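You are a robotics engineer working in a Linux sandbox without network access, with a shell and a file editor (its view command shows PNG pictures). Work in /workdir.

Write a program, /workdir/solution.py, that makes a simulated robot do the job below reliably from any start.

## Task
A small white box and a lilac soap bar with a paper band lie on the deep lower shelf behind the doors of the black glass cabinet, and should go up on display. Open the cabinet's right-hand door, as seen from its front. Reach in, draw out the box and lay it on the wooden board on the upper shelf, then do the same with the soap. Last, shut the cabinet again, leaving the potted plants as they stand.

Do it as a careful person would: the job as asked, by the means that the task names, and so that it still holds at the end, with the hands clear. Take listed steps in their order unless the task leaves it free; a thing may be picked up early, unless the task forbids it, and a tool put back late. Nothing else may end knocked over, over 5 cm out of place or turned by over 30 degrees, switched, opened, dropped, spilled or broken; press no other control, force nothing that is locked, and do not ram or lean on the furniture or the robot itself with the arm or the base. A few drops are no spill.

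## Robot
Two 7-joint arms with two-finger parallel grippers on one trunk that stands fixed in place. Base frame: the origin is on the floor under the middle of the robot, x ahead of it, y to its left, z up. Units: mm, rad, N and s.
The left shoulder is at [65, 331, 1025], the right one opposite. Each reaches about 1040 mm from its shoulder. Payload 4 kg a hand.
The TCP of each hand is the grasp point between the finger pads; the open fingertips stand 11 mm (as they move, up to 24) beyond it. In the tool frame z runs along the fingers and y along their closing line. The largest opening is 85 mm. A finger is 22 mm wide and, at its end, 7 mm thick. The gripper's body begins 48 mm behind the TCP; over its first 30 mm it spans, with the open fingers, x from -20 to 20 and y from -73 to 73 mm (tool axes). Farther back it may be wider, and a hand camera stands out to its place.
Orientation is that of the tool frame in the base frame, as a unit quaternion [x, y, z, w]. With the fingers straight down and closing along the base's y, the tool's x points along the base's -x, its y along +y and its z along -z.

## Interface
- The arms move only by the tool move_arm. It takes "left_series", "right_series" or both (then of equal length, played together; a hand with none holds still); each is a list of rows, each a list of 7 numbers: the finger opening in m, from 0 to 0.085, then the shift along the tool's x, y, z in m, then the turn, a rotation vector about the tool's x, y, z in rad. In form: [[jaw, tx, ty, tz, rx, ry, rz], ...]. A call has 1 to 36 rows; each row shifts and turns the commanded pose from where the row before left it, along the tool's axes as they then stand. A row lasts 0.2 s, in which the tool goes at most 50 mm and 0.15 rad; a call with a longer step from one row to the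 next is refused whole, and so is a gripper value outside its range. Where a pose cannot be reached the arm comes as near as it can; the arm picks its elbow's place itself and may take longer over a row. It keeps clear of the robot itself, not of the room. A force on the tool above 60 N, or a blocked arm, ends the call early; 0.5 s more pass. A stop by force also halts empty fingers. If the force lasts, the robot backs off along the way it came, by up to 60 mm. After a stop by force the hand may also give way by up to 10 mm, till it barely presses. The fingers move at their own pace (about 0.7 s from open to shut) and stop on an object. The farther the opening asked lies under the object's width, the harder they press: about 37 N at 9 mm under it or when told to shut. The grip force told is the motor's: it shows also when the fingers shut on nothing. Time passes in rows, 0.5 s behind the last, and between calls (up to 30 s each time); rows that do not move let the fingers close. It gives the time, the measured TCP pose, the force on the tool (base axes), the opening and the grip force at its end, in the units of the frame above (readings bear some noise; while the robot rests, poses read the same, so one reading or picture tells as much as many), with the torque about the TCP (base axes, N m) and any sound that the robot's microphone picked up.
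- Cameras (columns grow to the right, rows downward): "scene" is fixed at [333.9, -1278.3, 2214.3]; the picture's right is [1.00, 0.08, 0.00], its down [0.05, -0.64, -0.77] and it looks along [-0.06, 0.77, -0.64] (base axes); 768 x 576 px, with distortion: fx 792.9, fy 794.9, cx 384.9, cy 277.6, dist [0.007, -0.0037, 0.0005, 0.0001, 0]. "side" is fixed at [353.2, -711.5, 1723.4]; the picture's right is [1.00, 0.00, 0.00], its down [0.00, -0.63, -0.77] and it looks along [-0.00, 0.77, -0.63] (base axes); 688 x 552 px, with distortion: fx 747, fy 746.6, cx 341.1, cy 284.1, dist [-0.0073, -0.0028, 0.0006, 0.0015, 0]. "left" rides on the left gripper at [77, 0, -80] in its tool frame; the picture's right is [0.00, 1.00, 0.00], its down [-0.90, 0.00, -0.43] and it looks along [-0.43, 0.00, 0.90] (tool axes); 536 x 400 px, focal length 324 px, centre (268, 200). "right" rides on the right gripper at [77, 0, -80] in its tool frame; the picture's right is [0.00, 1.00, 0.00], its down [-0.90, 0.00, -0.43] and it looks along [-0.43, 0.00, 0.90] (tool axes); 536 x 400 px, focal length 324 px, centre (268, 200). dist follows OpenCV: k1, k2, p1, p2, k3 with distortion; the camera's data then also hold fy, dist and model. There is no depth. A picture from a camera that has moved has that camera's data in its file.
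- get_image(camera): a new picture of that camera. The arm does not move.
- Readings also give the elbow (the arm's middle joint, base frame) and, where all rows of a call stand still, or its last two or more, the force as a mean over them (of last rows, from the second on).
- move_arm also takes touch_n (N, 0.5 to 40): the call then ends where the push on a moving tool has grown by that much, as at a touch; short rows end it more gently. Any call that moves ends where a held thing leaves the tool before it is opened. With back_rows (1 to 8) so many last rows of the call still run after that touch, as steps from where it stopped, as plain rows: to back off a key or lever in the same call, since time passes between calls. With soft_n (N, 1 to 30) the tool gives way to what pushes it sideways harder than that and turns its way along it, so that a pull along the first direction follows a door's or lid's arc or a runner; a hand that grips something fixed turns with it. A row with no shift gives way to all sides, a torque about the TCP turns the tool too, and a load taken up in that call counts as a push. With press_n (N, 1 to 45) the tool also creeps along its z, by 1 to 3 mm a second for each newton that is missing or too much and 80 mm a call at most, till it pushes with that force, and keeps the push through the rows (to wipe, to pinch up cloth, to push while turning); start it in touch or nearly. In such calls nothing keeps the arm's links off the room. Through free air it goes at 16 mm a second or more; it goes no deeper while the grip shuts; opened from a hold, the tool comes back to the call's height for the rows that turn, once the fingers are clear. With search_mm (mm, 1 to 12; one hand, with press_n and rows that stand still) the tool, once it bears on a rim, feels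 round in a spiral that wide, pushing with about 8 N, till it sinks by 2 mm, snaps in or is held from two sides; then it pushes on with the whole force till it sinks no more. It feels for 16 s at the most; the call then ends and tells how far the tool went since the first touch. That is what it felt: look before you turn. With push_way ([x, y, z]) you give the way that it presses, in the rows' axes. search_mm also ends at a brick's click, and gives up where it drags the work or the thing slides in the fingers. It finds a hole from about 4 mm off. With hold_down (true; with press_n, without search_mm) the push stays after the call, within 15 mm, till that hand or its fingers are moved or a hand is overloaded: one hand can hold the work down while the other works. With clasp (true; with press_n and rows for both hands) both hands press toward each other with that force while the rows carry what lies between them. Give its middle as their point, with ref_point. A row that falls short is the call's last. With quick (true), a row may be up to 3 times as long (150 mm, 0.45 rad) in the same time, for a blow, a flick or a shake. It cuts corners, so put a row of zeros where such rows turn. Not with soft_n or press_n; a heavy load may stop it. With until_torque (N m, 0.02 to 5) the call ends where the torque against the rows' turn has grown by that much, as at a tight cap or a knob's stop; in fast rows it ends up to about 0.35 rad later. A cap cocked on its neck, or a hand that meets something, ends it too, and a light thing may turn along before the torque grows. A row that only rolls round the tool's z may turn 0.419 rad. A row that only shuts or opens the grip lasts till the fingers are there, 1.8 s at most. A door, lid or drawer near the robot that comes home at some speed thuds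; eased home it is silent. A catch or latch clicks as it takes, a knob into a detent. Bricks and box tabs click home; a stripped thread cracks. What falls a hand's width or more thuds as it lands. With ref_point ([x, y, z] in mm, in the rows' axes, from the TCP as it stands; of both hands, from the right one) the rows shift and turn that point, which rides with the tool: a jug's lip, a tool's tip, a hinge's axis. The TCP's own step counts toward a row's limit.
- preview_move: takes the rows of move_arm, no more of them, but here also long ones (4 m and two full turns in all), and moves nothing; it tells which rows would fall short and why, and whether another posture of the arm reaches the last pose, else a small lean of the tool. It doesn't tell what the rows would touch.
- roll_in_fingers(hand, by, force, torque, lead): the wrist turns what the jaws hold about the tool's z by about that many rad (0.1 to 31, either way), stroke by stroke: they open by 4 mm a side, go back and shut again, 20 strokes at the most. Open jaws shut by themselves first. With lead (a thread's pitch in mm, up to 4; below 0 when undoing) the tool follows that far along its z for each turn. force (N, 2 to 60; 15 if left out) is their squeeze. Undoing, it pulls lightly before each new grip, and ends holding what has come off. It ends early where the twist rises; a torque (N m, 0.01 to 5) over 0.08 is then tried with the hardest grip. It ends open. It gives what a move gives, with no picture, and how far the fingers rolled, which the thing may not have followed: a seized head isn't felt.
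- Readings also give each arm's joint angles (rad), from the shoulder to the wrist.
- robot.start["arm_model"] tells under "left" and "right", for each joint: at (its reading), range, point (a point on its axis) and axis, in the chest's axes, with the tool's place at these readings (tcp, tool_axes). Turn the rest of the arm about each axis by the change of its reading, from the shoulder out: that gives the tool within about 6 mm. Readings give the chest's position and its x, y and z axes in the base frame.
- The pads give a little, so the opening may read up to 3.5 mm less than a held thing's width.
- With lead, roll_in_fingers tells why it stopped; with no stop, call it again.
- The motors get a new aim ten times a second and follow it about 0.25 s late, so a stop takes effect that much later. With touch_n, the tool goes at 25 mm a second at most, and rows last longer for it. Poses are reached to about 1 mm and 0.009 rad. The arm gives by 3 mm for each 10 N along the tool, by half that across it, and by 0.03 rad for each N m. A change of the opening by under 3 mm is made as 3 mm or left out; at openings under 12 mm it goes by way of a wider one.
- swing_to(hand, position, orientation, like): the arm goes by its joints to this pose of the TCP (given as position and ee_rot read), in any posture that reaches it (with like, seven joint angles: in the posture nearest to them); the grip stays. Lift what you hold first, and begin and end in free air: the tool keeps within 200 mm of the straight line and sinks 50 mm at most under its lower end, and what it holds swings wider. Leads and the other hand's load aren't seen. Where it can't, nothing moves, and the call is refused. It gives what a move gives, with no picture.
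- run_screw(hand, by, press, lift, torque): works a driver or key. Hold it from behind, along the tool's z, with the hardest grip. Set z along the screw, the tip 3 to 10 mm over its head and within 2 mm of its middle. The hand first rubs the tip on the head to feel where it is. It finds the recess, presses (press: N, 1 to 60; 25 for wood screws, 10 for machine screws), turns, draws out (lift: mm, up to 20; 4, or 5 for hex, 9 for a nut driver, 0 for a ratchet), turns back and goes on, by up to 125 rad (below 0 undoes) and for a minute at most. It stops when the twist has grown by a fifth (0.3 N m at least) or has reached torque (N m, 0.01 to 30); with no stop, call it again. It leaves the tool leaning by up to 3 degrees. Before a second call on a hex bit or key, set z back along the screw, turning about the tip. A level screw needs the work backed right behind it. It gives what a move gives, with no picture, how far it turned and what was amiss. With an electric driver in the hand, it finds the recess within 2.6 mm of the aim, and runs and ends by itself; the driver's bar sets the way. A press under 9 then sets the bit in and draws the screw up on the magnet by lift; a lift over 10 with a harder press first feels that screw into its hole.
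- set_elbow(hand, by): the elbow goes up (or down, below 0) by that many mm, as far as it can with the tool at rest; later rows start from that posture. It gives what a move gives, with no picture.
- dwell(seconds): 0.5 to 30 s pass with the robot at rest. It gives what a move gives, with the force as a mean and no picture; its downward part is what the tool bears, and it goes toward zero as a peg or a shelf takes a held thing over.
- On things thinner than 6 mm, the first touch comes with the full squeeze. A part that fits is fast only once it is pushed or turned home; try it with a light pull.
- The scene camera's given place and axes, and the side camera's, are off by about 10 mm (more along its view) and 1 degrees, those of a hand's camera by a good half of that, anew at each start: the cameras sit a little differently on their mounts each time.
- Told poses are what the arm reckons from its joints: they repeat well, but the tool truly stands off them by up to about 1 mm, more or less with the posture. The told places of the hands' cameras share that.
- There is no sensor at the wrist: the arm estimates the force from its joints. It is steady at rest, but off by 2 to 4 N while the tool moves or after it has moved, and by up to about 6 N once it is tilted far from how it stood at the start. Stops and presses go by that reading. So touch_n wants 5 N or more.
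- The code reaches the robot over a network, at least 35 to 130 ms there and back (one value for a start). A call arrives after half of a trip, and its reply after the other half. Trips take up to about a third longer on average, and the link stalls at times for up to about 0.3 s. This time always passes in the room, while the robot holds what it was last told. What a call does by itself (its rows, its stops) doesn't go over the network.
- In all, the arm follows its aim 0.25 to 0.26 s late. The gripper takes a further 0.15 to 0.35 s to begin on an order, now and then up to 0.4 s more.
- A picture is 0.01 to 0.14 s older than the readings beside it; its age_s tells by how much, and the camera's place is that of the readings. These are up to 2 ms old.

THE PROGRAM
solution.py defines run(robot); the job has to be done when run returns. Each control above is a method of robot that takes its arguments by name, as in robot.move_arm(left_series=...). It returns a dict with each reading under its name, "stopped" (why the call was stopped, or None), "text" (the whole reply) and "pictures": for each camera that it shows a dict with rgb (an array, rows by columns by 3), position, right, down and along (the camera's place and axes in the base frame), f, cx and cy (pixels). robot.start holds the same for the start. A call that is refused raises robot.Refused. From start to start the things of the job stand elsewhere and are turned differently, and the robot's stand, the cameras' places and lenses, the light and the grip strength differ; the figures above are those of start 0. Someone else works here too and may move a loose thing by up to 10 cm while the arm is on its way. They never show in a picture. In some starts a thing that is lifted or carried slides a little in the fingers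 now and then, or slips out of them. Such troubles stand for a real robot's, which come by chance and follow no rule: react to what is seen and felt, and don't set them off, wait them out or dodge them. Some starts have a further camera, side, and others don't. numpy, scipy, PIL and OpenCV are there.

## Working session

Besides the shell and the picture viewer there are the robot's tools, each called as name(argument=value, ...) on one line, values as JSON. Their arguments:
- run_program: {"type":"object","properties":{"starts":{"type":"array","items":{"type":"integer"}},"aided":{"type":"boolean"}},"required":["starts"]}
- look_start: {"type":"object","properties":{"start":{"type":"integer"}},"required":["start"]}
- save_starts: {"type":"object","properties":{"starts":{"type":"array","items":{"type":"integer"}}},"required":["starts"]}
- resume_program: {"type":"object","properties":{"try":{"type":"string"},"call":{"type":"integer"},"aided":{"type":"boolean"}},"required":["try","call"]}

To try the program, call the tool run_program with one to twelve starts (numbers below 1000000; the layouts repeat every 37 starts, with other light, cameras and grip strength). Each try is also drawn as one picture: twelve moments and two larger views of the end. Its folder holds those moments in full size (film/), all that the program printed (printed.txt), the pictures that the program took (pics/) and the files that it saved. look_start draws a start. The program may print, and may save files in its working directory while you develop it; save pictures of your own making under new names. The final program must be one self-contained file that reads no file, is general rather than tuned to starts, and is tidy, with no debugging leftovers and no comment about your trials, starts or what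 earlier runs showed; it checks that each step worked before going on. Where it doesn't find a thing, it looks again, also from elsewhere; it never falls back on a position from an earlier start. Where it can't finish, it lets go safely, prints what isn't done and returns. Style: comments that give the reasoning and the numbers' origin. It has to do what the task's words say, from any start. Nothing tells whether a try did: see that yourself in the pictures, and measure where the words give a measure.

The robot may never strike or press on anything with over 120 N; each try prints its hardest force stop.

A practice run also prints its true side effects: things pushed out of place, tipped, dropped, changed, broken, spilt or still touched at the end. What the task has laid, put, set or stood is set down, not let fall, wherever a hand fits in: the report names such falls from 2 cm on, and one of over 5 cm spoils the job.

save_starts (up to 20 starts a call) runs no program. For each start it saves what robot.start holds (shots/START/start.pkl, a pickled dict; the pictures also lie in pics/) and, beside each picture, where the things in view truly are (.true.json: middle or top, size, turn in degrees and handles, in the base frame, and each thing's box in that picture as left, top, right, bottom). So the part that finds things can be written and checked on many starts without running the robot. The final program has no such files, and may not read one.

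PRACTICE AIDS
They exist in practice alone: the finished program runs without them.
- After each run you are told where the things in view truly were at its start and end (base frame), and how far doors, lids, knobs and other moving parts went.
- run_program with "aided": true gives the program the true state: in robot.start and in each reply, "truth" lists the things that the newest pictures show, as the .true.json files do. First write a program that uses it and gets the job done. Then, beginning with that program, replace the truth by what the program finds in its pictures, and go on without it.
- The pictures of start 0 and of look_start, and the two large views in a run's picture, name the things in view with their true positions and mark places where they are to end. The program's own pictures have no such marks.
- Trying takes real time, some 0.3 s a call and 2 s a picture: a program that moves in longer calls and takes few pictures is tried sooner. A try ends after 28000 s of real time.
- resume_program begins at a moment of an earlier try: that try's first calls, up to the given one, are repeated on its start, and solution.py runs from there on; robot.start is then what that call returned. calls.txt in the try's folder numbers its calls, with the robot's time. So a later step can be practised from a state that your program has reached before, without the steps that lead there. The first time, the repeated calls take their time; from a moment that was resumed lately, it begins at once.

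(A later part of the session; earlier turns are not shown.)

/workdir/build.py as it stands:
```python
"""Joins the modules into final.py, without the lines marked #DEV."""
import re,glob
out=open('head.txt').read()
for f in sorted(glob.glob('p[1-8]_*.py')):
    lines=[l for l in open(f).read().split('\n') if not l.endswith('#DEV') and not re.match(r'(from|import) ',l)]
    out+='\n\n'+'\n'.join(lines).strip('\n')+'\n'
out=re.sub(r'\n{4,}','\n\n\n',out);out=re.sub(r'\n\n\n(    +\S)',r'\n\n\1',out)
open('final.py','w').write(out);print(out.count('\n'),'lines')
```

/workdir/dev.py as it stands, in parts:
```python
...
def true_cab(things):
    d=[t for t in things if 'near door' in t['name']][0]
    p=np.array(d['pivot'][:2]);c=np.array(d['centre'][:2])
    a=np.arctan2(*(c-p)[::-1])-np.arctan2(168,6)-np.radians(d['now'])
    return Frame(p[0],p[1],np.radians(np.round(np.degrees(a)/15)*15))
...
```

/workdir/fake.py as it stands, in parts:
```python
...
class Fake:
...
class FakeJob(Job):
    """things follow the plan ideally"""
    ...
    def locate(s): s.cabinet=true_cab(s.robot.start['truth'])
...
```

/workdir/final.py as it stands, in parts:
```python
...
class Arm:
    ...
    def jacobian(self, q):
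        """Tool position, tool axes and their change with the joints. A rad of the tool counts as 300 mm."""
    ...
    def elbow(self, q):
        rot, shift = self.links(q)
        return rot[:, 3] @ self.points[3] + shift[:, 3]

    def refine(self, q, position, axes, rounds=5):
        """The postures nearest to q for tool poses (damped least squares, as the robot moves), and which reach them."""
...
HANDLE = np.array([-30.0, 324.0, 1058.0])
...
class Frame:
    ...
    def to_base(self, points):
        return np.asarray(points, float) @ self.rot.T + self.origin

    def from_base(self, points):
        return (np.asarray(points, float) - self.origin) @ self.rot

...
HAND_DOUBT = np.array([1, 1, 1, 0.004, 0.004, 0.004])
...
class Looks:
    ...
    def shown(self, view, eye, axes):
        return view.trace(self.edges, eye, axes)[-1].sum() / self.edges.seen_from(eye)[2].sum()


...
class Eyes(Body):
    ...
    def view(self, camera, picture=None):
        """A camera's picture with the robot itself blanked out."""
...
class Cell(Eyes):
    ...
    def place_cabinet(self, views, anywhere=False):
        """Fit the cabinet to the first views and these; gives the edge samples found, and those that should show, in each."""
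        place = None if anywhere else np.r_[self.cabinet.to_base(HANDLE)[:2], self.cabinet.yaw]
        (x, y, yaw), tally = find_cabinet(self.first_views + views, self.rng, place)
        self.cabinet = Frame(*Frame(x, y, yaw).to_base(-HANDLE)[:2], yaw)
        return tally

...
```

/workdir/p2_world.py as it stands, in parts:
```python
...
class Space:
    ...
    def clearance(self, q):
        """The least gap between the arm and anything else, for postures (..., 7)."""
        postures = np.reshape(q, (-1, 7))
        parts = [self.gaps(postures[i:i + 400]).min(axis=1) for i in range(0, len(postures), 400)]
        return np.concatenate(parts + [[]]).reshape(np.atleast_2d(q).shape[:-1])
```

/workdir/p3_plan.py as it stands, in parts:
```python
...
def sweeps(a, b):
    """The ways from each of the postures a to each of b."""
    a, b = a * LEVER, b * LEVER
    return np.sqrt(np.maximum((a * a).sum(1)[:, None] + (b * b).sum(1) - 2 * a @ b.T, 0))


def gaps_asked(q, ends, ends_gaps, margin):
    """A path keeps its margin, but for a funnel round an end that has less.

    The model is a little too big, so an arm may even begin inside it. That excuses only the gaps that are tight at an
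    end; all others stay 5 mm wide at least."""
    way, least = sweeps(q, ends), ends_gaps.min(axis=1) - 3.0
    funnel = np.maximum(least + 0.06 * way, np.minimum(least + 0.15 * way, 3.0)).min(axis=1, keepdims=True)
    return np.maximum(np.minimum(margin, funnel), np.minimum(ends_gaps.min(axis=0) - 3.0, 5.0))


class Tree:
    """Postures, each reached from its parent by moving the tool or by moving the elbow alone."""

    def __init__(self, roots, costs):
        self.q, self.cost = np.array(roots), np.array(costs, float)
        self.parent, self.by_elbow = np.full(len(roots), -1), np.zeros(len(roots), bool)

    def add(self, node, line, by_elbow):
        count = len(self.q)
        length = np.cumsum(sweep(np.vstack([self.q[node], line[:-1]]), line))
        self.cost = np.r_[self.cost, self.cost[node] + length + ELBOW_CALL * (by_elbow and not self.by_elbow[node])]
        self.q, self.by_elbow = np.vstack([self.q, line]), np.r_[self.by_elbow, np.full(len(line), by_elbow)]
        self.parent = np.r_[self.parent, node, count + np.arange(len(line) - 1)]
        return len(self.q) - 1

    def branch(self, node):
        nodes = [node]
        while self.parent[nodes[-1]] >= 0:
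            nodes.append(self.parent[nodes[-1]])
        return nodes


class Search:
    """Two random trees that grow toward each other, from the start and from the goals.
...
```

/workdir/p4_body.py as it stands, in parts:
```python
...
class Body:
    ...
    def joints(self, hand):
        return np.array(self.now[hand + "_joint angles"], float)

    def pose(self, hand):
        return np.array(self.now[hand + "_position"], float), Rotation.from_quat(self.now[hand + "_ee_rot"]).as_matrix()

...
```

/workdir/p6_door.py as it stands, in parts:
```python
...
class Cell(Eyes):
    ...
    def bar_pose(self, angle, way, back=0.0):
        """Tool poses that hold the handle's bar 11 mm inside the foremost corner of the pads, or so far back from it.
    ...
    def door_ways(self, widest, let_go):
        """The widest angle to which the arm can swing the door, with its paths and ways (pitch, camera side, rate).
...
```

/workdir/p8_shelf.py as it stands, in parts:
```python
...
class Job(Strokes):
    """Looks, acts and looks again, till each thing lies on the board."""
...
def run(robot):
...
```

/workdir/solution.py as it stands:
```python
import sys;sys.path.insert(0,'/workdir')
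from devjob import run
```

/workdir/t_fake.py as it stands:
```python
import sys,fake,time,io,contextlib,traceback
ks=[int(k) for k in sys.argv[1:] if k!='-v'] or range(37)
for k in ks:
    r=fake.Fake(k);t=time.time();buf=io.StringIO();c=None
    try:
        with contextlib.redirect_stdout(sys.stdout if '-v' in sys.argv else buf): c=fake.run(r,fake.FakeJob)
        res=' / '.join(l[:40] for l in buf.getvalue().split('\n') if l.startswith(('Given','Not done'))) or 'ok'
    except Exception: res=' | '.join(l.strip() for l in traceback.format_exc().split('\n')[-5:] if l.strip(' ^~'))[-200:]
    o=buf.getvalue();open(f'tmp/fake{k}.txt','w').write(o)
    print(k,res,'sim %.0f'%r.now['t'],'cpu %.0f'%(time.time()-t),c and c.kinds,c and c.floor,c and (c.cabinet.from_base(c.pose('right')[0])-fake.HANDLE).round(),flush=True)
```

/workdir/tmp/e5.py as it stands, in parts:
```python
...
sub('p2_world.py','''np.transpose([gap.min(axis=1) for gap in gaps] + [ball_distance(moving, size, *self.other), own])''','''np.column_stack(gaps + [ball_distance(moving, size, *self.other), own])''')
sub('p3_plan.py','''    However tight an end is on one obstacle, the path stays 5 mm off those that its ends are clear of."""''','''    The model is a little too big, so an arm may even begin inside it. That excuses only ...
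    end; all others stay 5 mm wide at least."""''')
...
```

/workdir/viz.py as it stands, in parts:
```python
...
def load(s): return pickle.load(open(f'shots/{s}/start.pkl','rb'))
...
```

run_program(starts=[110,1079,2145,2053], aided=true)

```text
start 110: the program ran to its end; ended at 206 s after 90 calls; force stops 0; side effects: none; picture: runs/039_start110/film.png
truly, at the start (base frame, mm): glass plant cabinet near door middle [429.0, -248.0, 1047.0], turned to 0.0 degrees (shut 0.0, open 105.0); tape refill box middle [716.0, -200.0, 756.0], turned 0.0 degrees; serving board middle [643.0, -222.0, 1056.0], turned 3.0 degrees; lavender soap middle [698.0, -283.0, 756.0], turned 43.0 degrees; tiny fern middle [592.0, 176.0, 1107.0], turned 160.0 degrees; glass plant cabinet far door middle [429.0, 88.0, 1047.0], turned to 0.0 degrees (shut 0.0, open 105.0); tiny pilea middle [566.0, 56.0, 1100.0], turned -45.0 degrees
truly, at the end (base frame, mm): glass plant cabinet near door middle [429.0, -248.0, 1047.0], turned to 0.0 degrees (shut 0.0, open 105.0); tape refill box middle [690.0, -213.0, 1076.0], turned 2.0 degrees; serving board middle [643.0, -222.0, 1056.0], turned 3.0 degrees; lavender soap middle [578.0, -222.0, 1076.0], turned 85.0 degrees; glass plant cabinet far door middle [429.0, 88.0, 1047.0], turned to 0.0 degrees (shut 0.0, open 105.0); tiny pilea middle [566.0, 56.0, 1100.0], turned -45.0 degrees; tiny fern middle [661.0, -70.0, 1105.0], turned -43.0 degrees; tiny pothos middle [585.0, -71.0, 795.0], turned 51.0 degrees
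truly, parts that move: glass plant cabinet near door turns from 0 (shut) to 105 (open) degrees: 0 at the start, 0 to 60.1 on the way, 0 at the end; glass plant cabinet far door turns from 0 (shut) to 105 (open) degrees: 0 at the start, 0 to 0 on the way, 0 at the end
Done: box and soap lie on the board, and the door is shut.

start 1079: the program ran to its end; ended at 267 s after 92 calls; force stops 0; side effects: none; picture: runs/039_start1079/film.png
truly, at the start (base frame, mm): glass plant cabinet near door middle [429.0, -248.0, 1047.0], turned to 0.0 degrees (shut 0.0, open 105.0); tape refill box middle [703.0, -193.0, 756.0], turned -40.0 degrees; serving board middle [568.0, -306.0, 1056.0], turned -2.0 degrees; lavender soap middle [685.0, -329.0, 756.0], turned -105.0 degrees; tiny fern middle [545.0, 176.0, 1107.0], turned 160.0 degrees; glass plant cabinet far door middle [429.0, 88.0, 1047.0], turned to 0.0 degrees (shut 0.0, open 105.0); tiny pilea middle [519.0, 56.0, 1100.0], turned -45.0 degrees
truly, at the end (base frame, mm): glass plant cabinet near door middle [429.0, -248.0, 1047.0], turned to -0.0 degrees (shut 0.0, open 105.0); tape refill box middle [527.0, -319.0, 1076.0], turned -30.0 degrees; serving board middle [568.0, -306.0, 1056.0], turned -2.0 degrees; lavender soap middle [636.0, -295.0, 1076.0], turned -112.0 degrees; glass plant cabinet far door middle [429.0, 88.0, 1047.0], turned to 0.0 degrees (shut 0.0, open 105.0); tiny pilea middle [519.0, 56.0, 1100.0], turned -45.0 degrees; tiny fern middle [545.0, 176.0, 1107.0], turned 160.0 degrees; tiny fern middle [614.0, -70.0, 1105.0], turned -43.0 degrees; tiny pothos middle [538.0, -71.0, 795.0], turned 51.0 degrees; tiny succulent middle [559.0, 177.0, 778.0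], turned 7.0 degrees
truly, parts that move: glass plant cabinet near door turns from 0 (shut) to 105 (open) degrees: 0 at the start, 0 to 60.1 on the way, -0 at the end; glass plant cabinet far door turns from 0 (shut) to 105 (open) degrees: 0 at the start, 0 to 0 on the way, 0 at the end
Done: box and soap lie on the board, and the door is shut.

start 2145: the program ran to its end; ended at 220 s after 83 calls; force stops 0; side effects: none; picture: runs/039_start2145/film.png
truly, at the start (base frame, mm): glass plant cabinet near door middle [429.0, -248.0, 1047.0], turned to 0.0 degrees (shut 0.0, open 105.0); tape refill box middle [716.0, -200.0, 756.0], turned 0.0 degrees; serving board middle [643.0, -222.0, 1056.0], turned 3.0 degrees; lavender soap middle [698.0, -283.0, 756.0], turned 43.0 degrees; tiny fern middle [592.0, 176.0, 1107.0], turned 160.0 degrees; glass plant cabinet far door middle [429.0, 88.0, 1047.0], turned to 0.0 degrees (shut 0.0, open 105.0); tiny pilea middle [566.0, 56.0, 1100.0], turned -45.0 degrees
truly, at the end (base frame, mm): glass plant cabinet near door middle [429.0, -248.0, 1047.0], turned to -0.0 degrees (shut 0.0, open 105.0); tape refill box middle [694.0, -244.0, 1076.0], turned -14.0 degrees; serving board middle [643.0, -222.0, 1056.0], turned 3.0 degrees; lavender soap middle [592.0, -234.0, 1076.0], turned 75.0 degrees; glass plant cabinet far door middle [429.0, 88.0, 1047.0], turned to 0.0 degrees (shut 0.0, open 105.0); tiny pilea middle [566.0, 56.0, 1100.0], turned -45.0 degrees; tiny fern middle [661.0, -70.0, 1105.0], turned -43.0 degrees; tiny pothos middle [585.0, -71.0, 795.0], turned 51.0 degrees
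truly, parts that move: glass plant cabinet near door turns from 0 (shut) to 105 (open) degrees: 0 at the start, 0 to 60.1 on the way, -0 at the end; glass plant cabinet far door turns from 0 (shut) to 105 (open) degrees: 0 at the start, 0 to 0 on the way, 0 at the end
Done: box and soap lie on the board, and the door is shut.

start 2053: the program ran to its end; ended at 221 s after 82 calls; force stops 0; side effects: none; picture: runs/039_start2053/film.png
truly, at the start (base frame, mm): glass plant cabinet near door middle [479.0, 2.0, 1047.0], turned to 0.0 degrees (shut 0.0, open 105.0); tape refill box middle [705.0, 39.0, 756.0], turned -5.0 degrees; serving board middle [726.0, -31.0, 1056.0], turned -103.0 degrees; lavender soap middle [670.0, -76.0, 756.0], turned -126.0 degrees; glass plant cabinet far door middle [479.0, 338.0, 1047.0], turned to 0.0 degrees (shut 0.0, open 105.0); tiny pilea middle [577.0, 306.0, 1100.0], turned -45.0 degrees; tiny fern middle [672.0, 180.0, 1105.0], turned -43.0 degrees; tiny fern middle [604.0, 426.0, 1107.0], turned 160.0 degrees; golden monstera middle [470.0, 186.0, 1741.0], turned 0.0 degrees
truly, at the end (base frame, mm): glass plant cabinet near door middle [479.0, 2.0, 1047.0], turned to -0.0 degrees (shut 0.0, open 105.0); tape refill box middle [737.0, 3.0, 1076.0], turned -9.0 degrees; serving board middle [726.0, -31.0, 1056.0], turned -103.0 degrees; lavender soap middle [687.0, -74.0, 1076.0], turned -96.0 degrees; glass plant cabinet far door middle [479.0, 338.0, 1047.0], turned to 0.0 degrees (shut 0.0, open 105.0); tiny fern middle [672.0, 180.0, 1105.0], turned -43.0 degrees; tiny pothos middle [596.0, 179.0, 795.0], turned 51.0 degrees
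truly, parts that move: glass plant cabinet near door turns from 0 (shut) to 105 (open) degrees: 0 at the start, 0 to 90.3 on the way, -0 at the end; glass plant cabinet far door turns from 0 (shut) to 105 (open) degrees: 0 at the start, 0 to 0 on the way, 0 at the end
Done: box and soap lie on the board, and the door is shut.
```

```bash
cd /workdir && python3 build.py && cp final.py solution.py && cat > t_loc.py <<'EOF'
import sys,fake,viz,io,contextlib,time
from p8_shelf import *
from dev import true_cab
for k in map(int,sys.argv[1:]):
    r=fake.Fake(k);j=Job(r);t=time.time()
    with contextlib.redirect_stdout(io.StringIO()):
        j.first_views=[j.view(c,p) for c,p in r.start['pictures'].items()];found,shown=j.place_cabinet([],True).T
    near=np.array([v.doubt is HAND_DOUBT for v in j.first_views]);T=true_cab(r.start['truth'])
    e=T.from_base(j.cabinet.to_base(HANDLE))-HANDLE
    print(k,k%37,'%.1f %.1f %.2f'%(e[0],e[1],np.degrees(j.cabinet.yaw-T.yaw)),found[near].sum(),'%.2f'%(found[near].sum()/max(shown[near].sum(),1)),'%.2f %.2f'%tuple(m[0] for m in j.mounts.values()),flush=True)
EOF
export OMP_NUM_THREADS=1; (timeout 570 python3 t_loc.py $(seq 2035 2 2154) > tmp/l1.txt 2>&1 & timeout 570 python3 t_loc.py $(seq 2036 2 2154) > tmp/l2.txt 2>&1; wait); cat tmp/l1.txt tmp/l2.txt | python3 -c "
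import sys,numpy as np
A=np.array([l.split() for l in sys.stdin],float);np.set_printoptions(suppress=True,linewidth=150)
print(len(A),'max err',np.abs(A[:,2:5]).max(0),'rms',A[:,2:5].std(0));print(A[(np.abs(A[:,2:4]).max(1)>4)|(np.abs(A[:,4])>.35)|(A[:,5]<101)|(A[:,6]<.66)|(A[:,7:].min(1)<.75)])"
```

```text
2120 lines
92 max err [3.1  4.8  0.33] rms [0.963813   0.97627032 0.11489182]
[[2042.      7.     -0.     -4.8    -0.06  193.      0.78    0.93    0.94]
 [2064.     29.      1.8    -4.6    -0.28  166.      0.7     0.88    0.93]]
```

```bash
cd /workdir && cmp final.py solution.py && echo same && pgrep -af "t_loc|t_first|t_fake"
export OMP_NUM_THREADS=1; (timeout 560 python3 t_first.py $(seq 2035 2 2154) > tmp/f1.txt 2>&1 & timeout 560 python3 t_first.py $(seq 2036 2 2154) > tmp/f2.txt 2>&1; wait); cat tmp/f1.txt tmp/f2.txt | wc -l; cat tmp/f1.txt tmp/f2.txt | awk '$3!="ok" || $5>0 || $7>1 || $14<7'
```

```text
same
120
2057 22 ok nopath 0 seek 1 door 90 sim 50 cpu 5 3 left cab ball 48 gap 3 t 9
2061 26 ok nopath 1 seek 1 door 90 sim 47 cpu 9 9 left cab ball 20 gap 0 t 2
2071 36 ok nopath 1 seek 1 door 55 sim 36 cpu 6 12 left room ball 30 gap 12 t 17
2115 6 ok nopath 1 seek 1 door 55 sim 41 cpu 7 10 left room ball 30 gap 10 t 26
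2139 30 ok nopath 0 seek 1 door 90 sim 43 cpu 4 6 left cab ball 28 gap 6 t 7
2143 34 ok nopath 1 seek 1 door 75 sim 65 cpu 13 23 right door ball 30 gap 23 t 33
2145 36 ok nopath 0 seek 1 door 60 sim 35 cpu 3 6 left cab ball 30 gap 6 t 22
2092 20 ok nopath 0 seek 1 door 90 sim 32 cpu 3 6 left cab ball 41 gap 6 t 2
2108 36 ok nopath 1 seek 1 door 60 sim 40 cpu 6 13 left cab ball 30 gap 13 t 21
2154 8 ok nopath 0 seek 1 door 90 sim 42 cpu 5 6 right door ball 30 gap 6 t 7
```

```bash
cd /workdir && python3 - <<'EOF'
s=open('p3_plan.py').read();i=s.index('def gaps_asked');j=s.index('class Tree')
s=s[:i]+'''def funnel(gap, way):
    """The gap to keep at some way from a tight spot: 3 mm less than there, then soon clear, and then slowly more."""
    return np.maximum(gap - 3.0 + 0.06 * way, np.minimum(gap - 3.0 + 0.15 * way, 3.0))


def gaps_asked(q, ends, ends_gaps, margin):
    """A path from the first of the ends to another keeps its margin, but for a funnel round an end that has less.

    The model is a little too big, so an arm may even begin inside it. That excuses only the gaps that are tight there: the
    others begin from 12 mm, and one that is wide at all ends never gets under 5 mm."""
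    way, tightest = sweeps(q, ends), ends_gaps.min(axis=1)
    leaving = funnel(np.minimum(ends_gaps[0], max(tightest[0], 12.0)), way[:, :1])
    arriving = funnel(tightest[1:], way[:, 1:]).min(axis=1, keepdims=True)
    return np.maximum(np.minimum(leaving, np.minimum(arriving, margin)), np.minimum(ends_gaps.min(axis=0) - 3.0, 5.0))


'''+s[j:]
open('p3_plan.py','w').write(s)
EOF
export OMP_NUM_THREADS=1; (timeout 570 python3 t_first.py 110 1079 $(seq 2035 2 2154) > tmp/f1.txt 2>&1 & timeout 570 python3 t_first.py 1109 1153 $(seq 2036 2 2154) > tmp/f2.txt 2>&1; wait); cat tmp/f1.txt tmp/f2.txt | wc -l; cat tmp/f1.txt tmp/f2.txt | awk '$3!="ok" || $5>0 || $7>1 || $14<9'
```

```text
124
110 36 ok nopath 1 seek 1 door 60 sim 44 cpu 7 15 left room ball 30 gap 15 t 30
1079 6 ok nopath 1 seek 1 door 60 sim 44 cpu 6 14 left room ball 30 gap 14 t 26
2041 6 ok nopath 1 seek 1 door 55 sim 40 cpu 6 13 left room ball 30 gap 13 t 17
2071 36 ok nopath 1 seek 1 door 55 sim 34 cpu 6 11 left room ball 30 gap 11 t 17
2115 6 ok nopath 1 seek 1 door 55 sim 42 cpu 7 15 left cab ball 43 gap 15 t 26
2143 34 ok nopath 1 seek 1 door 75 sim 65 cpu 13 23 right door ball 30 gap 23 t 33
2145 36 ok nopath 1 seek 1 door 60 sim 32 cpu 4 14 left room ball 30 gap 14 t 22
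1109 36 ok nopath 1 seek 1 door 55 sim 32 cpu 5 13 left cab ball 30 gap 13 t 22
1153 6 ok nopath 2 seek 1 door 60 sim 35 cpu 8 10 right door ball 30 gap 5 t 2
2108 36 ok nopath 1 seek 1 door 60 sim 36 cpu 5 13 left cab ball 30 gap 13 t 21
2138 29 ok nopath 1 seek 1 door 90 sim 51 cpu 8 10 left cab ball 18 gap 0 t 2
```

```bash
cd /workdir && export OMP_NUM_THREADS=1 MOVE=1; (python3 t_fake.py $(seq 2072 2 2108) > tmp/fa.txt 2>&1 & python3 t_fake.py $(seq 2073 2 2108) > tmp/fb.txt 2>&1; wait); cat tmp/fa.txt tmp/fb.txt | sort -n | sed 's/ \[[-0-9. ]*\]$//' | awk '{print $1%37, $0}' | cut -c1-110
```

```text
Still running in the background as job /tmp/bash_jobs.1000/a57f3bd9766d (pid 12749).
```

```bash
cat /tmp/bash_jobs.1000/a57f3bd9766d/stdout
```

```text
0 2072 ok sim 166 cpu 22 d!ddgg!dg ['9/48 13s tilt 0', '8/47 13s tilt 0']
1 2073 ok sim 197 cpu 30 d!???ddddgg!g ['9/49 13s tilt 0', '8/49 13s tilt 0']
2 2074 ok sim 142 cpu 17 g!dgg!g ['12/52 14s tilt 0', '11/50 14s tilt 0']
3 2075 ok sim 173 cpu 24 g!gg!g ['9/47 13s tilt 0', '8/44 12s tilt 0']
4 2076 ok sim 148 cpu 26 d!dgg!g ['9/53 14s tilt 0', '8/46 13s tilt 0']
5 2077 ok sim 166 cpu 21 d!dgg!g ['9/46 13s tilt 0', '8/45 13s tilt 0']
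6 2078 ok sim 201 cpu 25 d!dgg!dg ['11/51 14s tilt 0', '9/53 14s tilt 0']
7 2079 ok sim 138 cpu 17 d!dgd!dg ['10/41 12s tilt 0', '8/47 13s tilt 0']
8 2080 ok sim 192 cpu 27 d!ddgd!g ['9/46 13s tilt 0', '9/49 13s tilt 0']
9 2081 ok sim 165 cpu 20 d!dgg!g ['9/43 12s tilt 0', '9/49 13s tilt 0']
10 2082 ok sim 194 cpu 26 g!dgd!dg ['9/46 13s tilt 0', '8/47 13s tilt 0']
11 2083 ok sim 179 cpu 22 d!ddgg!g ['12/43 12s tilt 0', '11/44 12s tilt 0']
12 2084 ok sim 181 cpu 25 d!dgd!g ['10/42 12s tilt 0', '8/43 12s tilt 0']
13 2085 ok sim 179 cpu 22 d!ddgd!g ['9/48 13s tilt 0', '7/52 14s tilt 0']
14 2086 ok sim 164 cpu 21 d!dgd!dg ['11/45 13s tilt 0', '9/51 14s tilt 0']
15 2087 ok sim 188 cpu 23 g!dgg!dg ['9/47 13s tilt 0', '8/44 12s tilt 0']
16 2088 ok sim 167 cpu 23 g!ddgg!dg ['9/46 13s tilt 0', '8/47 13s tilt 0']
17 2089 ok sim 157 cpu 27 g!gd!dg ['9/48 13s tilt 0', '9/41 12s tilt 0']
18 2090 ok sim 166 cpu 29 g!dgg!g ['9/46 13s tilt 0', '8/45 13s tilt 0']
19 2091 ok sim 152 cpu 22 d!dgd!g ['10/42 12s tilt 0', '9/48 13s tilt 0']
20 2092 ok sim 170 cpu 23 d!ddgg!g ['10/42 12s tilt 0', '10/45 13s tilt 0']
21 2093 ok sim 201 cpu 31 d!dg~g!dg ['8/64 17s tilt 9', '8/50 14s tilt 0']
22 2094 ok sim 146 cpu 15 g!?????dgd!dg ['9/44 12s tilt 0', '8/44 12s tilt 0']
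23 2095 ok sim 130 cpu 21 g!gg!g ['9/47 13s tilt 0', '7/45 13s tilt 0']
24 2096 ok sim 139 cpu 13 d!dgg!dg ['9/50 14s tilt 0', '8/45 13s tilt 0']
25 2097 ok sim 175 cpu 25 d!dgg!g ['9/46 13s tilt 0', '8/45 13s tilt 0']
26 2098 ok sim 133 cpu 18 d!dgg!g ['11/48 13s tilt 0', '8/46 13s tilt 0']
27 2099 ok sim 145 cpu 18 d!dgg!dg ['9/52 14s tilt 0', '7/52 14s tilt 0']
28 2100 ok sim 162 cpu 16 d!dgd!dg ['12/51 14s tilt 0', '12/45 13s tilt 0']
29 2101 ok sim 153 cpu 21 d!dgd!g ['9/48 13s tilt 0', '8/49 13s tilt 0']
30 2102 ok sim 116 cpu 12 g!gg!dg ['9/51 14s tilt 0', '7/41 12s tilt 0']
31 2103 File "/workdir/p8_shelf.py", line 532, in run | missing += ["the door isn't shut"] * (job.door > 0) | 
32 2104 ok sim 151 cpu 21 g!??dgg!g ['9/50 14s tilt 0', '8/47 13s tilt 0']
33 2105 ok sim 189 cpu 24 d!dgg!g ['9/41 12s tilt 0', '8/48 13s tilt 0']
34 2106 ok sim 168 cpu 19 d!dgg!g ['8/55 15s tilt 0', '8/48 13s tilt 0']
35 2107 ok sim 135 cpu 18 d!dgg!g ['9/50 14s tilt 0', '8/47 13s tilt 0']
36 2108 ok sim 185 cpu 49 g!dgd!dg~ ['9/46 13s tilt 0', '8/61 15s tilt 1']
```

```bash
cd /workdir && grep "^2103" tmp/f?.txt | cut -c1-300; grep -v "^door " tmp/fake2103.txt | tail -30 | cut -c1-170; grep "^way\|coverage" tmp/fake2103.txt; grep "^door " tmp/fake2103.txt | tail -3
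```

```text
tmp/f1.txt:2103 31 ok nopath 0 seek 1 door 100 sim 48 cpu 8 35 right trunk ball 2 gap 35 t 46
tmp/fb.txt:2103 File "/workdir/p8_shelf.py", line 532, in run | missing += ["the door isn't shut"] * (job.door > 0) | TypeError: can't multiply sequence by non-int of type 'numpy.bool' sim 191 cpu 668 None None None
  plans [143]
  grasp soap [253.  64. 756.] -53 heading -57 skew 4 along -6 open 85 
  no path right share 1.0 goals 7 ends [32.  7.  8.  8.  6.  7.]
  no path right share 0.7 goals 7 ends [32.  7.  8.  8.  6.  7.]
  no path right share 0.7 goals 7 ends [32.  7.  8.  8.  6.  7.]
  no path right share 0.5 goals 7 ends [32.  7.  8.  8.  6.  7.]
  plans [144]
  grasp soap [253.  64. 756.] -53 heading -57 skew 4 along -6 open 80 
  no path right share 1.0 goals 9 ends [31.  6.  7.  8.  8.  7.]
  no path right share 0.7 goals 9 ends [31.  6.  7.  8.  8.  7.]
  no path right share 0.7 goals 9 ends [31.  6.  7.  8.  8.  7.]
  no path right share 0.5 goals 9 ends [31.  6.  7.  8.  8.  7.]
  plans [144]
  grasp soap [253.  64. 756.] -53 heading -57 skew 4 along -6 open 85 
  no path right share 1.0 goals 7 ends [32.  7.  8.  7.  6.  6.]
  no path right share 0.7 goals 7 ends [32.  7.  8.  7.  6.  6.]
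  no path right share 0.7 goals 7 ends [32.  7.  8.  7.  6.  6.]
  no path right share 0.5 goals 7 ends [32.  7.  8.  7.  6.  6.]
  plans [146]
  grasp soap [253.  64. 756.] -53 heading -57 skew 4 along -6 open 78 
  no path right share 1.0 goals 7 ends [31.  7.  8.  8.  6.  7.]
  no path right share 0.7 goals 7 ends [31.  7.  8.  8.  6.  7.]
  no path right share 0.7 goals 7 ends [31.  7.  8.  8.  6.  7.]
  no path right share 0.5 goals 7 ends [31.  7.  8.  8.  6.  7.]
Given up: the soap could not be gripped
  no path right share 1.0 goals 9 ends [32. 30. 30. 30. 30. 30.]
  no path right share 0.7 goals 9 ends [32. 30. 30. 30. 30. 30.]
  no path right share 0.7 goals 9 ends [32. 30. 30. 30. 30. 30.]
  no path right share 0.5 goals 9 ends [32. 30. 30. 30. 30. 30.]
Given up: no way back to the handle
coverage {'left': np.int64(106), 'right': np.int64(138)}
way 100.0 [ 0.96  -1.    -0.405]
door 65.1 [0. 0. 0.] 8.0 [0. 0. 0.] None
door 82.5 [0. 0. 0.] 8.0 [0. 0. 0.] None
door 100.0 [0. 0. 0.] 8.0 [0. 0. 0.] None
```

```bash
cd /workdir && grep -v "^door " tmp/fake2103.txt | head -64 | cut -c1-130 | uniq | awk 'NR<48'; cat > tmp/w2103.py <<'EOF'
import sys,fake,pickle,io,contextlib,os,numpy as np
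from p8_shelf import *
np.set_printoptions(suppress=True,precision=2,linewidth=200)
class Stop(BaseException): pass
class J(fake.FakeJob):
    fails=0
    def search(s,space,goals,*a):
        r=super().search(space,goals,*a)
        if r is None:
            s.fails+=1;pickle.dump((space,goals,s.joints(space.arm.hand),s.cabinet,s.joints('left'),s.door),open('tmp/stuck%d.pkl'%s.fails,'wb'))
            if s.fails>1: raise Stop
        return r
os.environ['MOVE']='1'
try:
    with contextlib.redirect_stdout(io.StringIO()): fake.run(fake.Fake(2103),J)
except Stop: pass
for n in (1,2):
    space,goals,q,cab,ql,door=pickle.load(open('tmp/stuck%d.pkl'%n,'rb'));arm=space.arm
    p,R=arm.pose(q);print(q,cab.from_base(p).round(),R[:,2]@cab.rot,'elbow',cab.from_base(arm.elbow(q)).round(),'sv',np.linalg.svd(arm.jacobian(q)[2][0])[1][5]);print(goals[:9]);print(arm.easy_low,arm.easy_high)
EOF
OMP_NUM_THREADS=1 PYTHONPATH=$PYTHONPATH:. python3 tmp/w2103.py
```

```text
coverage {'left': np.int64(106), 'right': np.int64(138)}
duck left 102.97739339890632 [30. 29. 28. 27.]
  path right share 1.0 rounds 2 cost 1387 t 2.0
make way 900
  path left share 1.0 rounds 0 cost 205 t 2.0
way 100.0 [ 0.96  -1.    -0.405]
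handle 8.0 [0. 0. 0.]
  seeking board (-30, 180, 1175)
  path right share 1.0 rounds 68 cost 2423 t 35.2
   rows 24 miss 82 [ 0.01  0.09 -0.07  0.   -0.    0.12  0.04] [-1.14 -0.33 -1.51  2.12  1.47 -0.37 -1.93]
  path right share 1.0 rounds 0 cost 127 t 46.0
  no path right share 1.0 goals 456 ends [44. 42. 42. 42. 42. 19.]
  no path right share 0.7 goals 456 ends [44. 42. 42. 42. 42. 19.]
  path right share 0.7 rounds 219 cost 5008 t 47.6
  plans [109]
  grasp box [277. 216. 756.] 0 heading 1 skew -1 along -27 open 54 
  path right share 1.0 rounds 30 cost 1475 t 78.8
   elbow 15 miss 25
  plans [None, 288]
  drag box [278. 311. 756.] 0 to [140. 180. 756.] -31 spread 33.0
  path right share 1.0 rounds 44 cost 2581 t 87.2
   elbow -92 miss 14
   pressing [0. 0. 0.]
  plans [57]
  grasp box [141. 180. 756.] -24 heading -24 skew 0 along -10 open 77 
  path right share 1.0 rounds 23 cost 1657 t 111.9
   elbow 16 miss 28
picked box 124.24000000000004
  bring True 250 None t 124.2
  no path right share 1.0 goals 304 ends [13. 24. 26. 25. 25. 13.]
  no path right share 0.7 goals 304 ends [13. 24. 26. 25. 25. 13.]
  no path right share 0.5 goals 304 ends [13. 24. 26. 25. 25. 13.]
  bring False 40 None t 124.2
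  no path right share 1.0 goals 360 ends [13. 18. 26. 25. 24. 22.]
  no path right share 0.7 goals 360 ends [13. 18. 26. 25. 24. 22.]
  path right share 0.5 rounds 417 cost 3448 t 124.2
   elbow 36 miss 8
  bring False 40 3 t 145.4
  lay at [ 273.  108. 1076.] 6.0 cost 98.0 t 145.4
  down [0. 0. 0.] [-0.62  -0.003 -1.947]
laid box [ 272.509  107.671 1076.   ] 5.595281049847625 152.00000000000006
  no path right share 1.0 goals 476 ends [ 8. 40. 40. 40. 40. 40.]
  no path right share 0.7 goals 476 ends [ 8. 40. 40. 40. 40. 40.]
  path right share 0.7 rounds 113 cost 3057 t 152.0
   elbow 52 miss 5
  plans [None, 243]
  drag soap [255. 131. 756.] -53 to [223.  89. 756.] -33 spread 37.0
[-1.21 -0.25 -1.37  2.01  1.58 -0.41 -1.66] [ -26.  188. 1176.] [ 0.79  0.43 -0.44] elbow [[-561.   34. 1431.]] sv 37.968996648919024
[]
[-2.78 -1.93 -2.78  0.3  -2.78 -1.77 -2.78] [2.78 1.93 2.78 2.26 2.78 1.77 2.78]
[ 0.68  0.85  0.3   2.13 -0.17 -0.89 -0.21] [ 89. 161. 861.] [ 0.88  0.19 -0.44] elbow [[-262.  132. 1299.]] sv 103.69108393626365
[]
[-2.78 -1.93 -2.78  0.3  -2.78 -1.77 -2.78] [2.78 1.93 2.78 2.26 2.78 1.77 2.78]
```

```bash
cd /workdir && grep -v "^door " tmp/fake2103.txt | cut -c1-130 | uniq | awk 'NR>=48 && NR<66'; sed -i 's/        if r is None:/        if r is None and len(goals):/; s/s.fails>1/s.fails>2/; s/for n in (1,2)/for n in (1,2,3)/; s/print(goals\[:9\]);print(arm.easy_low,arm.easy_high)/print(len(goals),goals[:4])/' tmp/w2103.py; OMP_NUM_THREADS=1 PYTHONPATH=$PYTHONPATH:. python3 tmp/w2103.py
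```

```text
  path right share 1.0 rounds 24 cost 2787 t 171.0
   elbow 16 miss 24
  plans [145]
  grasp soap [253.  64. 756.] -53 heading -57 skew 4 along -6 open 84 
  no path right share 1.0 goals 7 ends [32.  7.  8.  8.  6.  6.]
  no path right share 0.7 goals 7 ends [32.  7.  8.  8.  6.  6.]
  no path right share 0.5 goals 7 ends [32.  7.  8.  8.  6.  6.]
  plans [143]
  grasp soap [253.  64. 756.] -53 heading -57 skew 4 along -6 open 80 
  no path right share 1.0 goals 7 ends [31.  7.  8.  8.  6.  7.]
  no path right share 0.7 goals 7 ends [31.  7.  8.  8.  6.  7.]
  no path right share 0.5 goals 7 ends [31.  7.  8.  8.  6.  7.]
  plans [147]
  grasp soap [253.  64. 756.] -53 heading -57 skew 4 along -6 open 82 
  no path right share 1.0 goals 8 ends [31.  6.  7.  8.  8.  6.]
  no path right share 0.7 goals 8 ends [31.  6.  7.  8.  8.  6.]
  no path right share 0.5 goals 8 ends [31.  6.  7.  8.  8.  6.]
  plans [143]
[ 1.32  1.47  1.23  1.52 -0.7   0.32 -0.86] [131. 184. 786.] [ 0.77 -0.35 -0.53] elbow [[-399.  340. 1060.]] sv 79.73285390674556
304 [[ 0.67  1.59  2.69  1.32 -2.27  1.62  0.11]
 [ 0.73  1.55  2.58  1.32 -2.18  1.55  0.17]
 [ 0.78  1.51  2.47  1.32 -2.09  1.48  0.22]
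 [ 0.83  1.46  2.36  1.33 -2.    1.4   0.27]]
[ 1.13  1.59  1.52  1.38 -1.42  0.59 -0.2 ] [215. 146. 806.] [ 0.76 -0.28 -0.59] elbow [[-322.  311. 1012.]] sv 60.36395352336078
7 [[-2.7  -1.49  2.62  0.51  1.57  1.48 -1.94]
 [-2.72 -1.51  2.49  0.51  1.69  1.52 -1.94]
 [-2.67 -1.86  0.54  0.5  -2.63  1.77 -1.52]
 [-2.64 -1.87  0.4   0.5  -2.5   1.75 -1.49]]
[ 1.13  1.59  1.52  1.38 -1.42  0.59 -0.2 ] [215. 146. 806.] [ 0.76 -0.28 -0.59] elbow [[-322.  311. 1012.]] sv 60.36395352336078
7 [[-2.7  -1.49  2.62  0.5   1.57  1.48 -1.94]
 [-2.72 -1.51  2.49  0.51  1.69  1.52 -1.94]
 [-2.67 -1.86  0.54  0.5  -2.63  1.77 -1.52]
 [-2.64 -1.87  0.4   0.5  -2.5   1.75 -1.49]]
```

```bash
cd /workdir && cat > tmp/w2103b.py <<'EOF'
import sys,fake,pickle,io,contextlib,os,time,copy,numpy as np
from p8_shelf import *
np.set_printoptions(suppress=True,precision=2,linewidth=200)
space,goals,q,cab,ql,door=pickle.load(open('tmp/stuck2.pkl','rb'));arm=space.arm
r=fake.Fake(2103);j=fake.FakeJob(r);j.locate()
print('left elbow',cab.from_base(j.arms['left'].elbow(ql)).round(),'tcp',cab.from_base(j.arms['left'].pose(ql)[0]).round(),'shoulder R',cab.from_base(arm.shoulder))
with contextlib.redirect_stdout(io.StringIO()): w,paths,ways=j.door_ways(np.radians(100),True)
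G,good=arm.refine(paths[:,-1],*j.bar_pose(door,ways,BAR_BACK),8);G=G[good];print(len(G),G[:5],cab.from_base(arm.elbow(G[:5])).round())
pickle.dump(G,open('tmp/G.pkl','wb'))
def test(name,sp,goals,margin=21,rounds=300,loose=False):
    out=[]
    for seed in range(3):
        s=Search(sp,q,goals[sp.clearance(goals)>-3],margin,np.random.default_rng(seed),None,loose);t=time.time();p=s.run(rounds);out.append((p is not None and round(s.cost),s.rounds,len(s.trees[0].q),len(s.trees[1].q),round(time.time()-t)))
    print(name,out,flush=True);return s
s=test('as is',space,G)
Q=s.trees[0].q;print('tree range',Q.min(0),Q.max(0));E=cab.from_base(arm.elbow(Q));print('elbow range',E.min(0),E.max(0))
sp=copy.copy(space);sp.other=(space.other[0][:9],space.other[1][:9]);test('no left arm',sp,G)
sp=copy.copy(space);sp.solids=[space.solids[0]]+space.solids[2:];test('no room',sp,G)
test('loose',space,G,15,600,True)
EOF
OMP_NUM_THREADS=1 PYTHONPATH=$PYTHONPATH:. python3 tmp/w2103b.py
```

```text
left elbow [[-490.  578. 1444.]] tcp [-349.  272. 1156.] shoulder R [-513.1  -63.9 1024.6]
8 [[-1.52  0.8  -1.7   1.66  0.2   1.76 -1.35]
 [-1.72  1.16 -2.23  1.86  0.4   1.67 -2.21]
 [-1.96  1.03 -2.16  1.93  0.3   1.53 -2.13]
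 [ 1.26 -0.96  1.09  1.87  0.23  1.61 -1.84]
 [ 1.49 -1.14  0.96  1.82  0.36  1.75 -2.04]] [[-510. -362. 1322.]
 [-585. -441. 1198.]
 [-664. -388. 1246.]
 [-610. -391. 1272.]
 [-537. -443. 1206.]]
as is [(False, 299, 7800, 65429, 12), (False, 299, 7346, 69010, 12), (False, 299, 8023, 68259, 12)]
tree range [ 0.65  1.16  0.53  0.94 -1.97 -1.08 -2.23] [1.63 1.93 2.23 1.97 0.87 1.77 2.33]
elbow range [-528.81  173.57  871.54] [-181.03  357.08 1186.88]
no left arm [(4955, 55, 2568, 10158, 2), (4084, 29, 2677, 6292, 1), (4923, 47, 1869, 9355, 1)]
no room [(False, 299, 7613, 80845, 12), (False, 299, 7079, 84680, 13), (False, 299, 7478, 83443, 12)]
loose [(False, 599, 20271, 160645, 35), (False, 599, 19230, 162091, 35), (False, 599, 21739, 158871, 34)]
```

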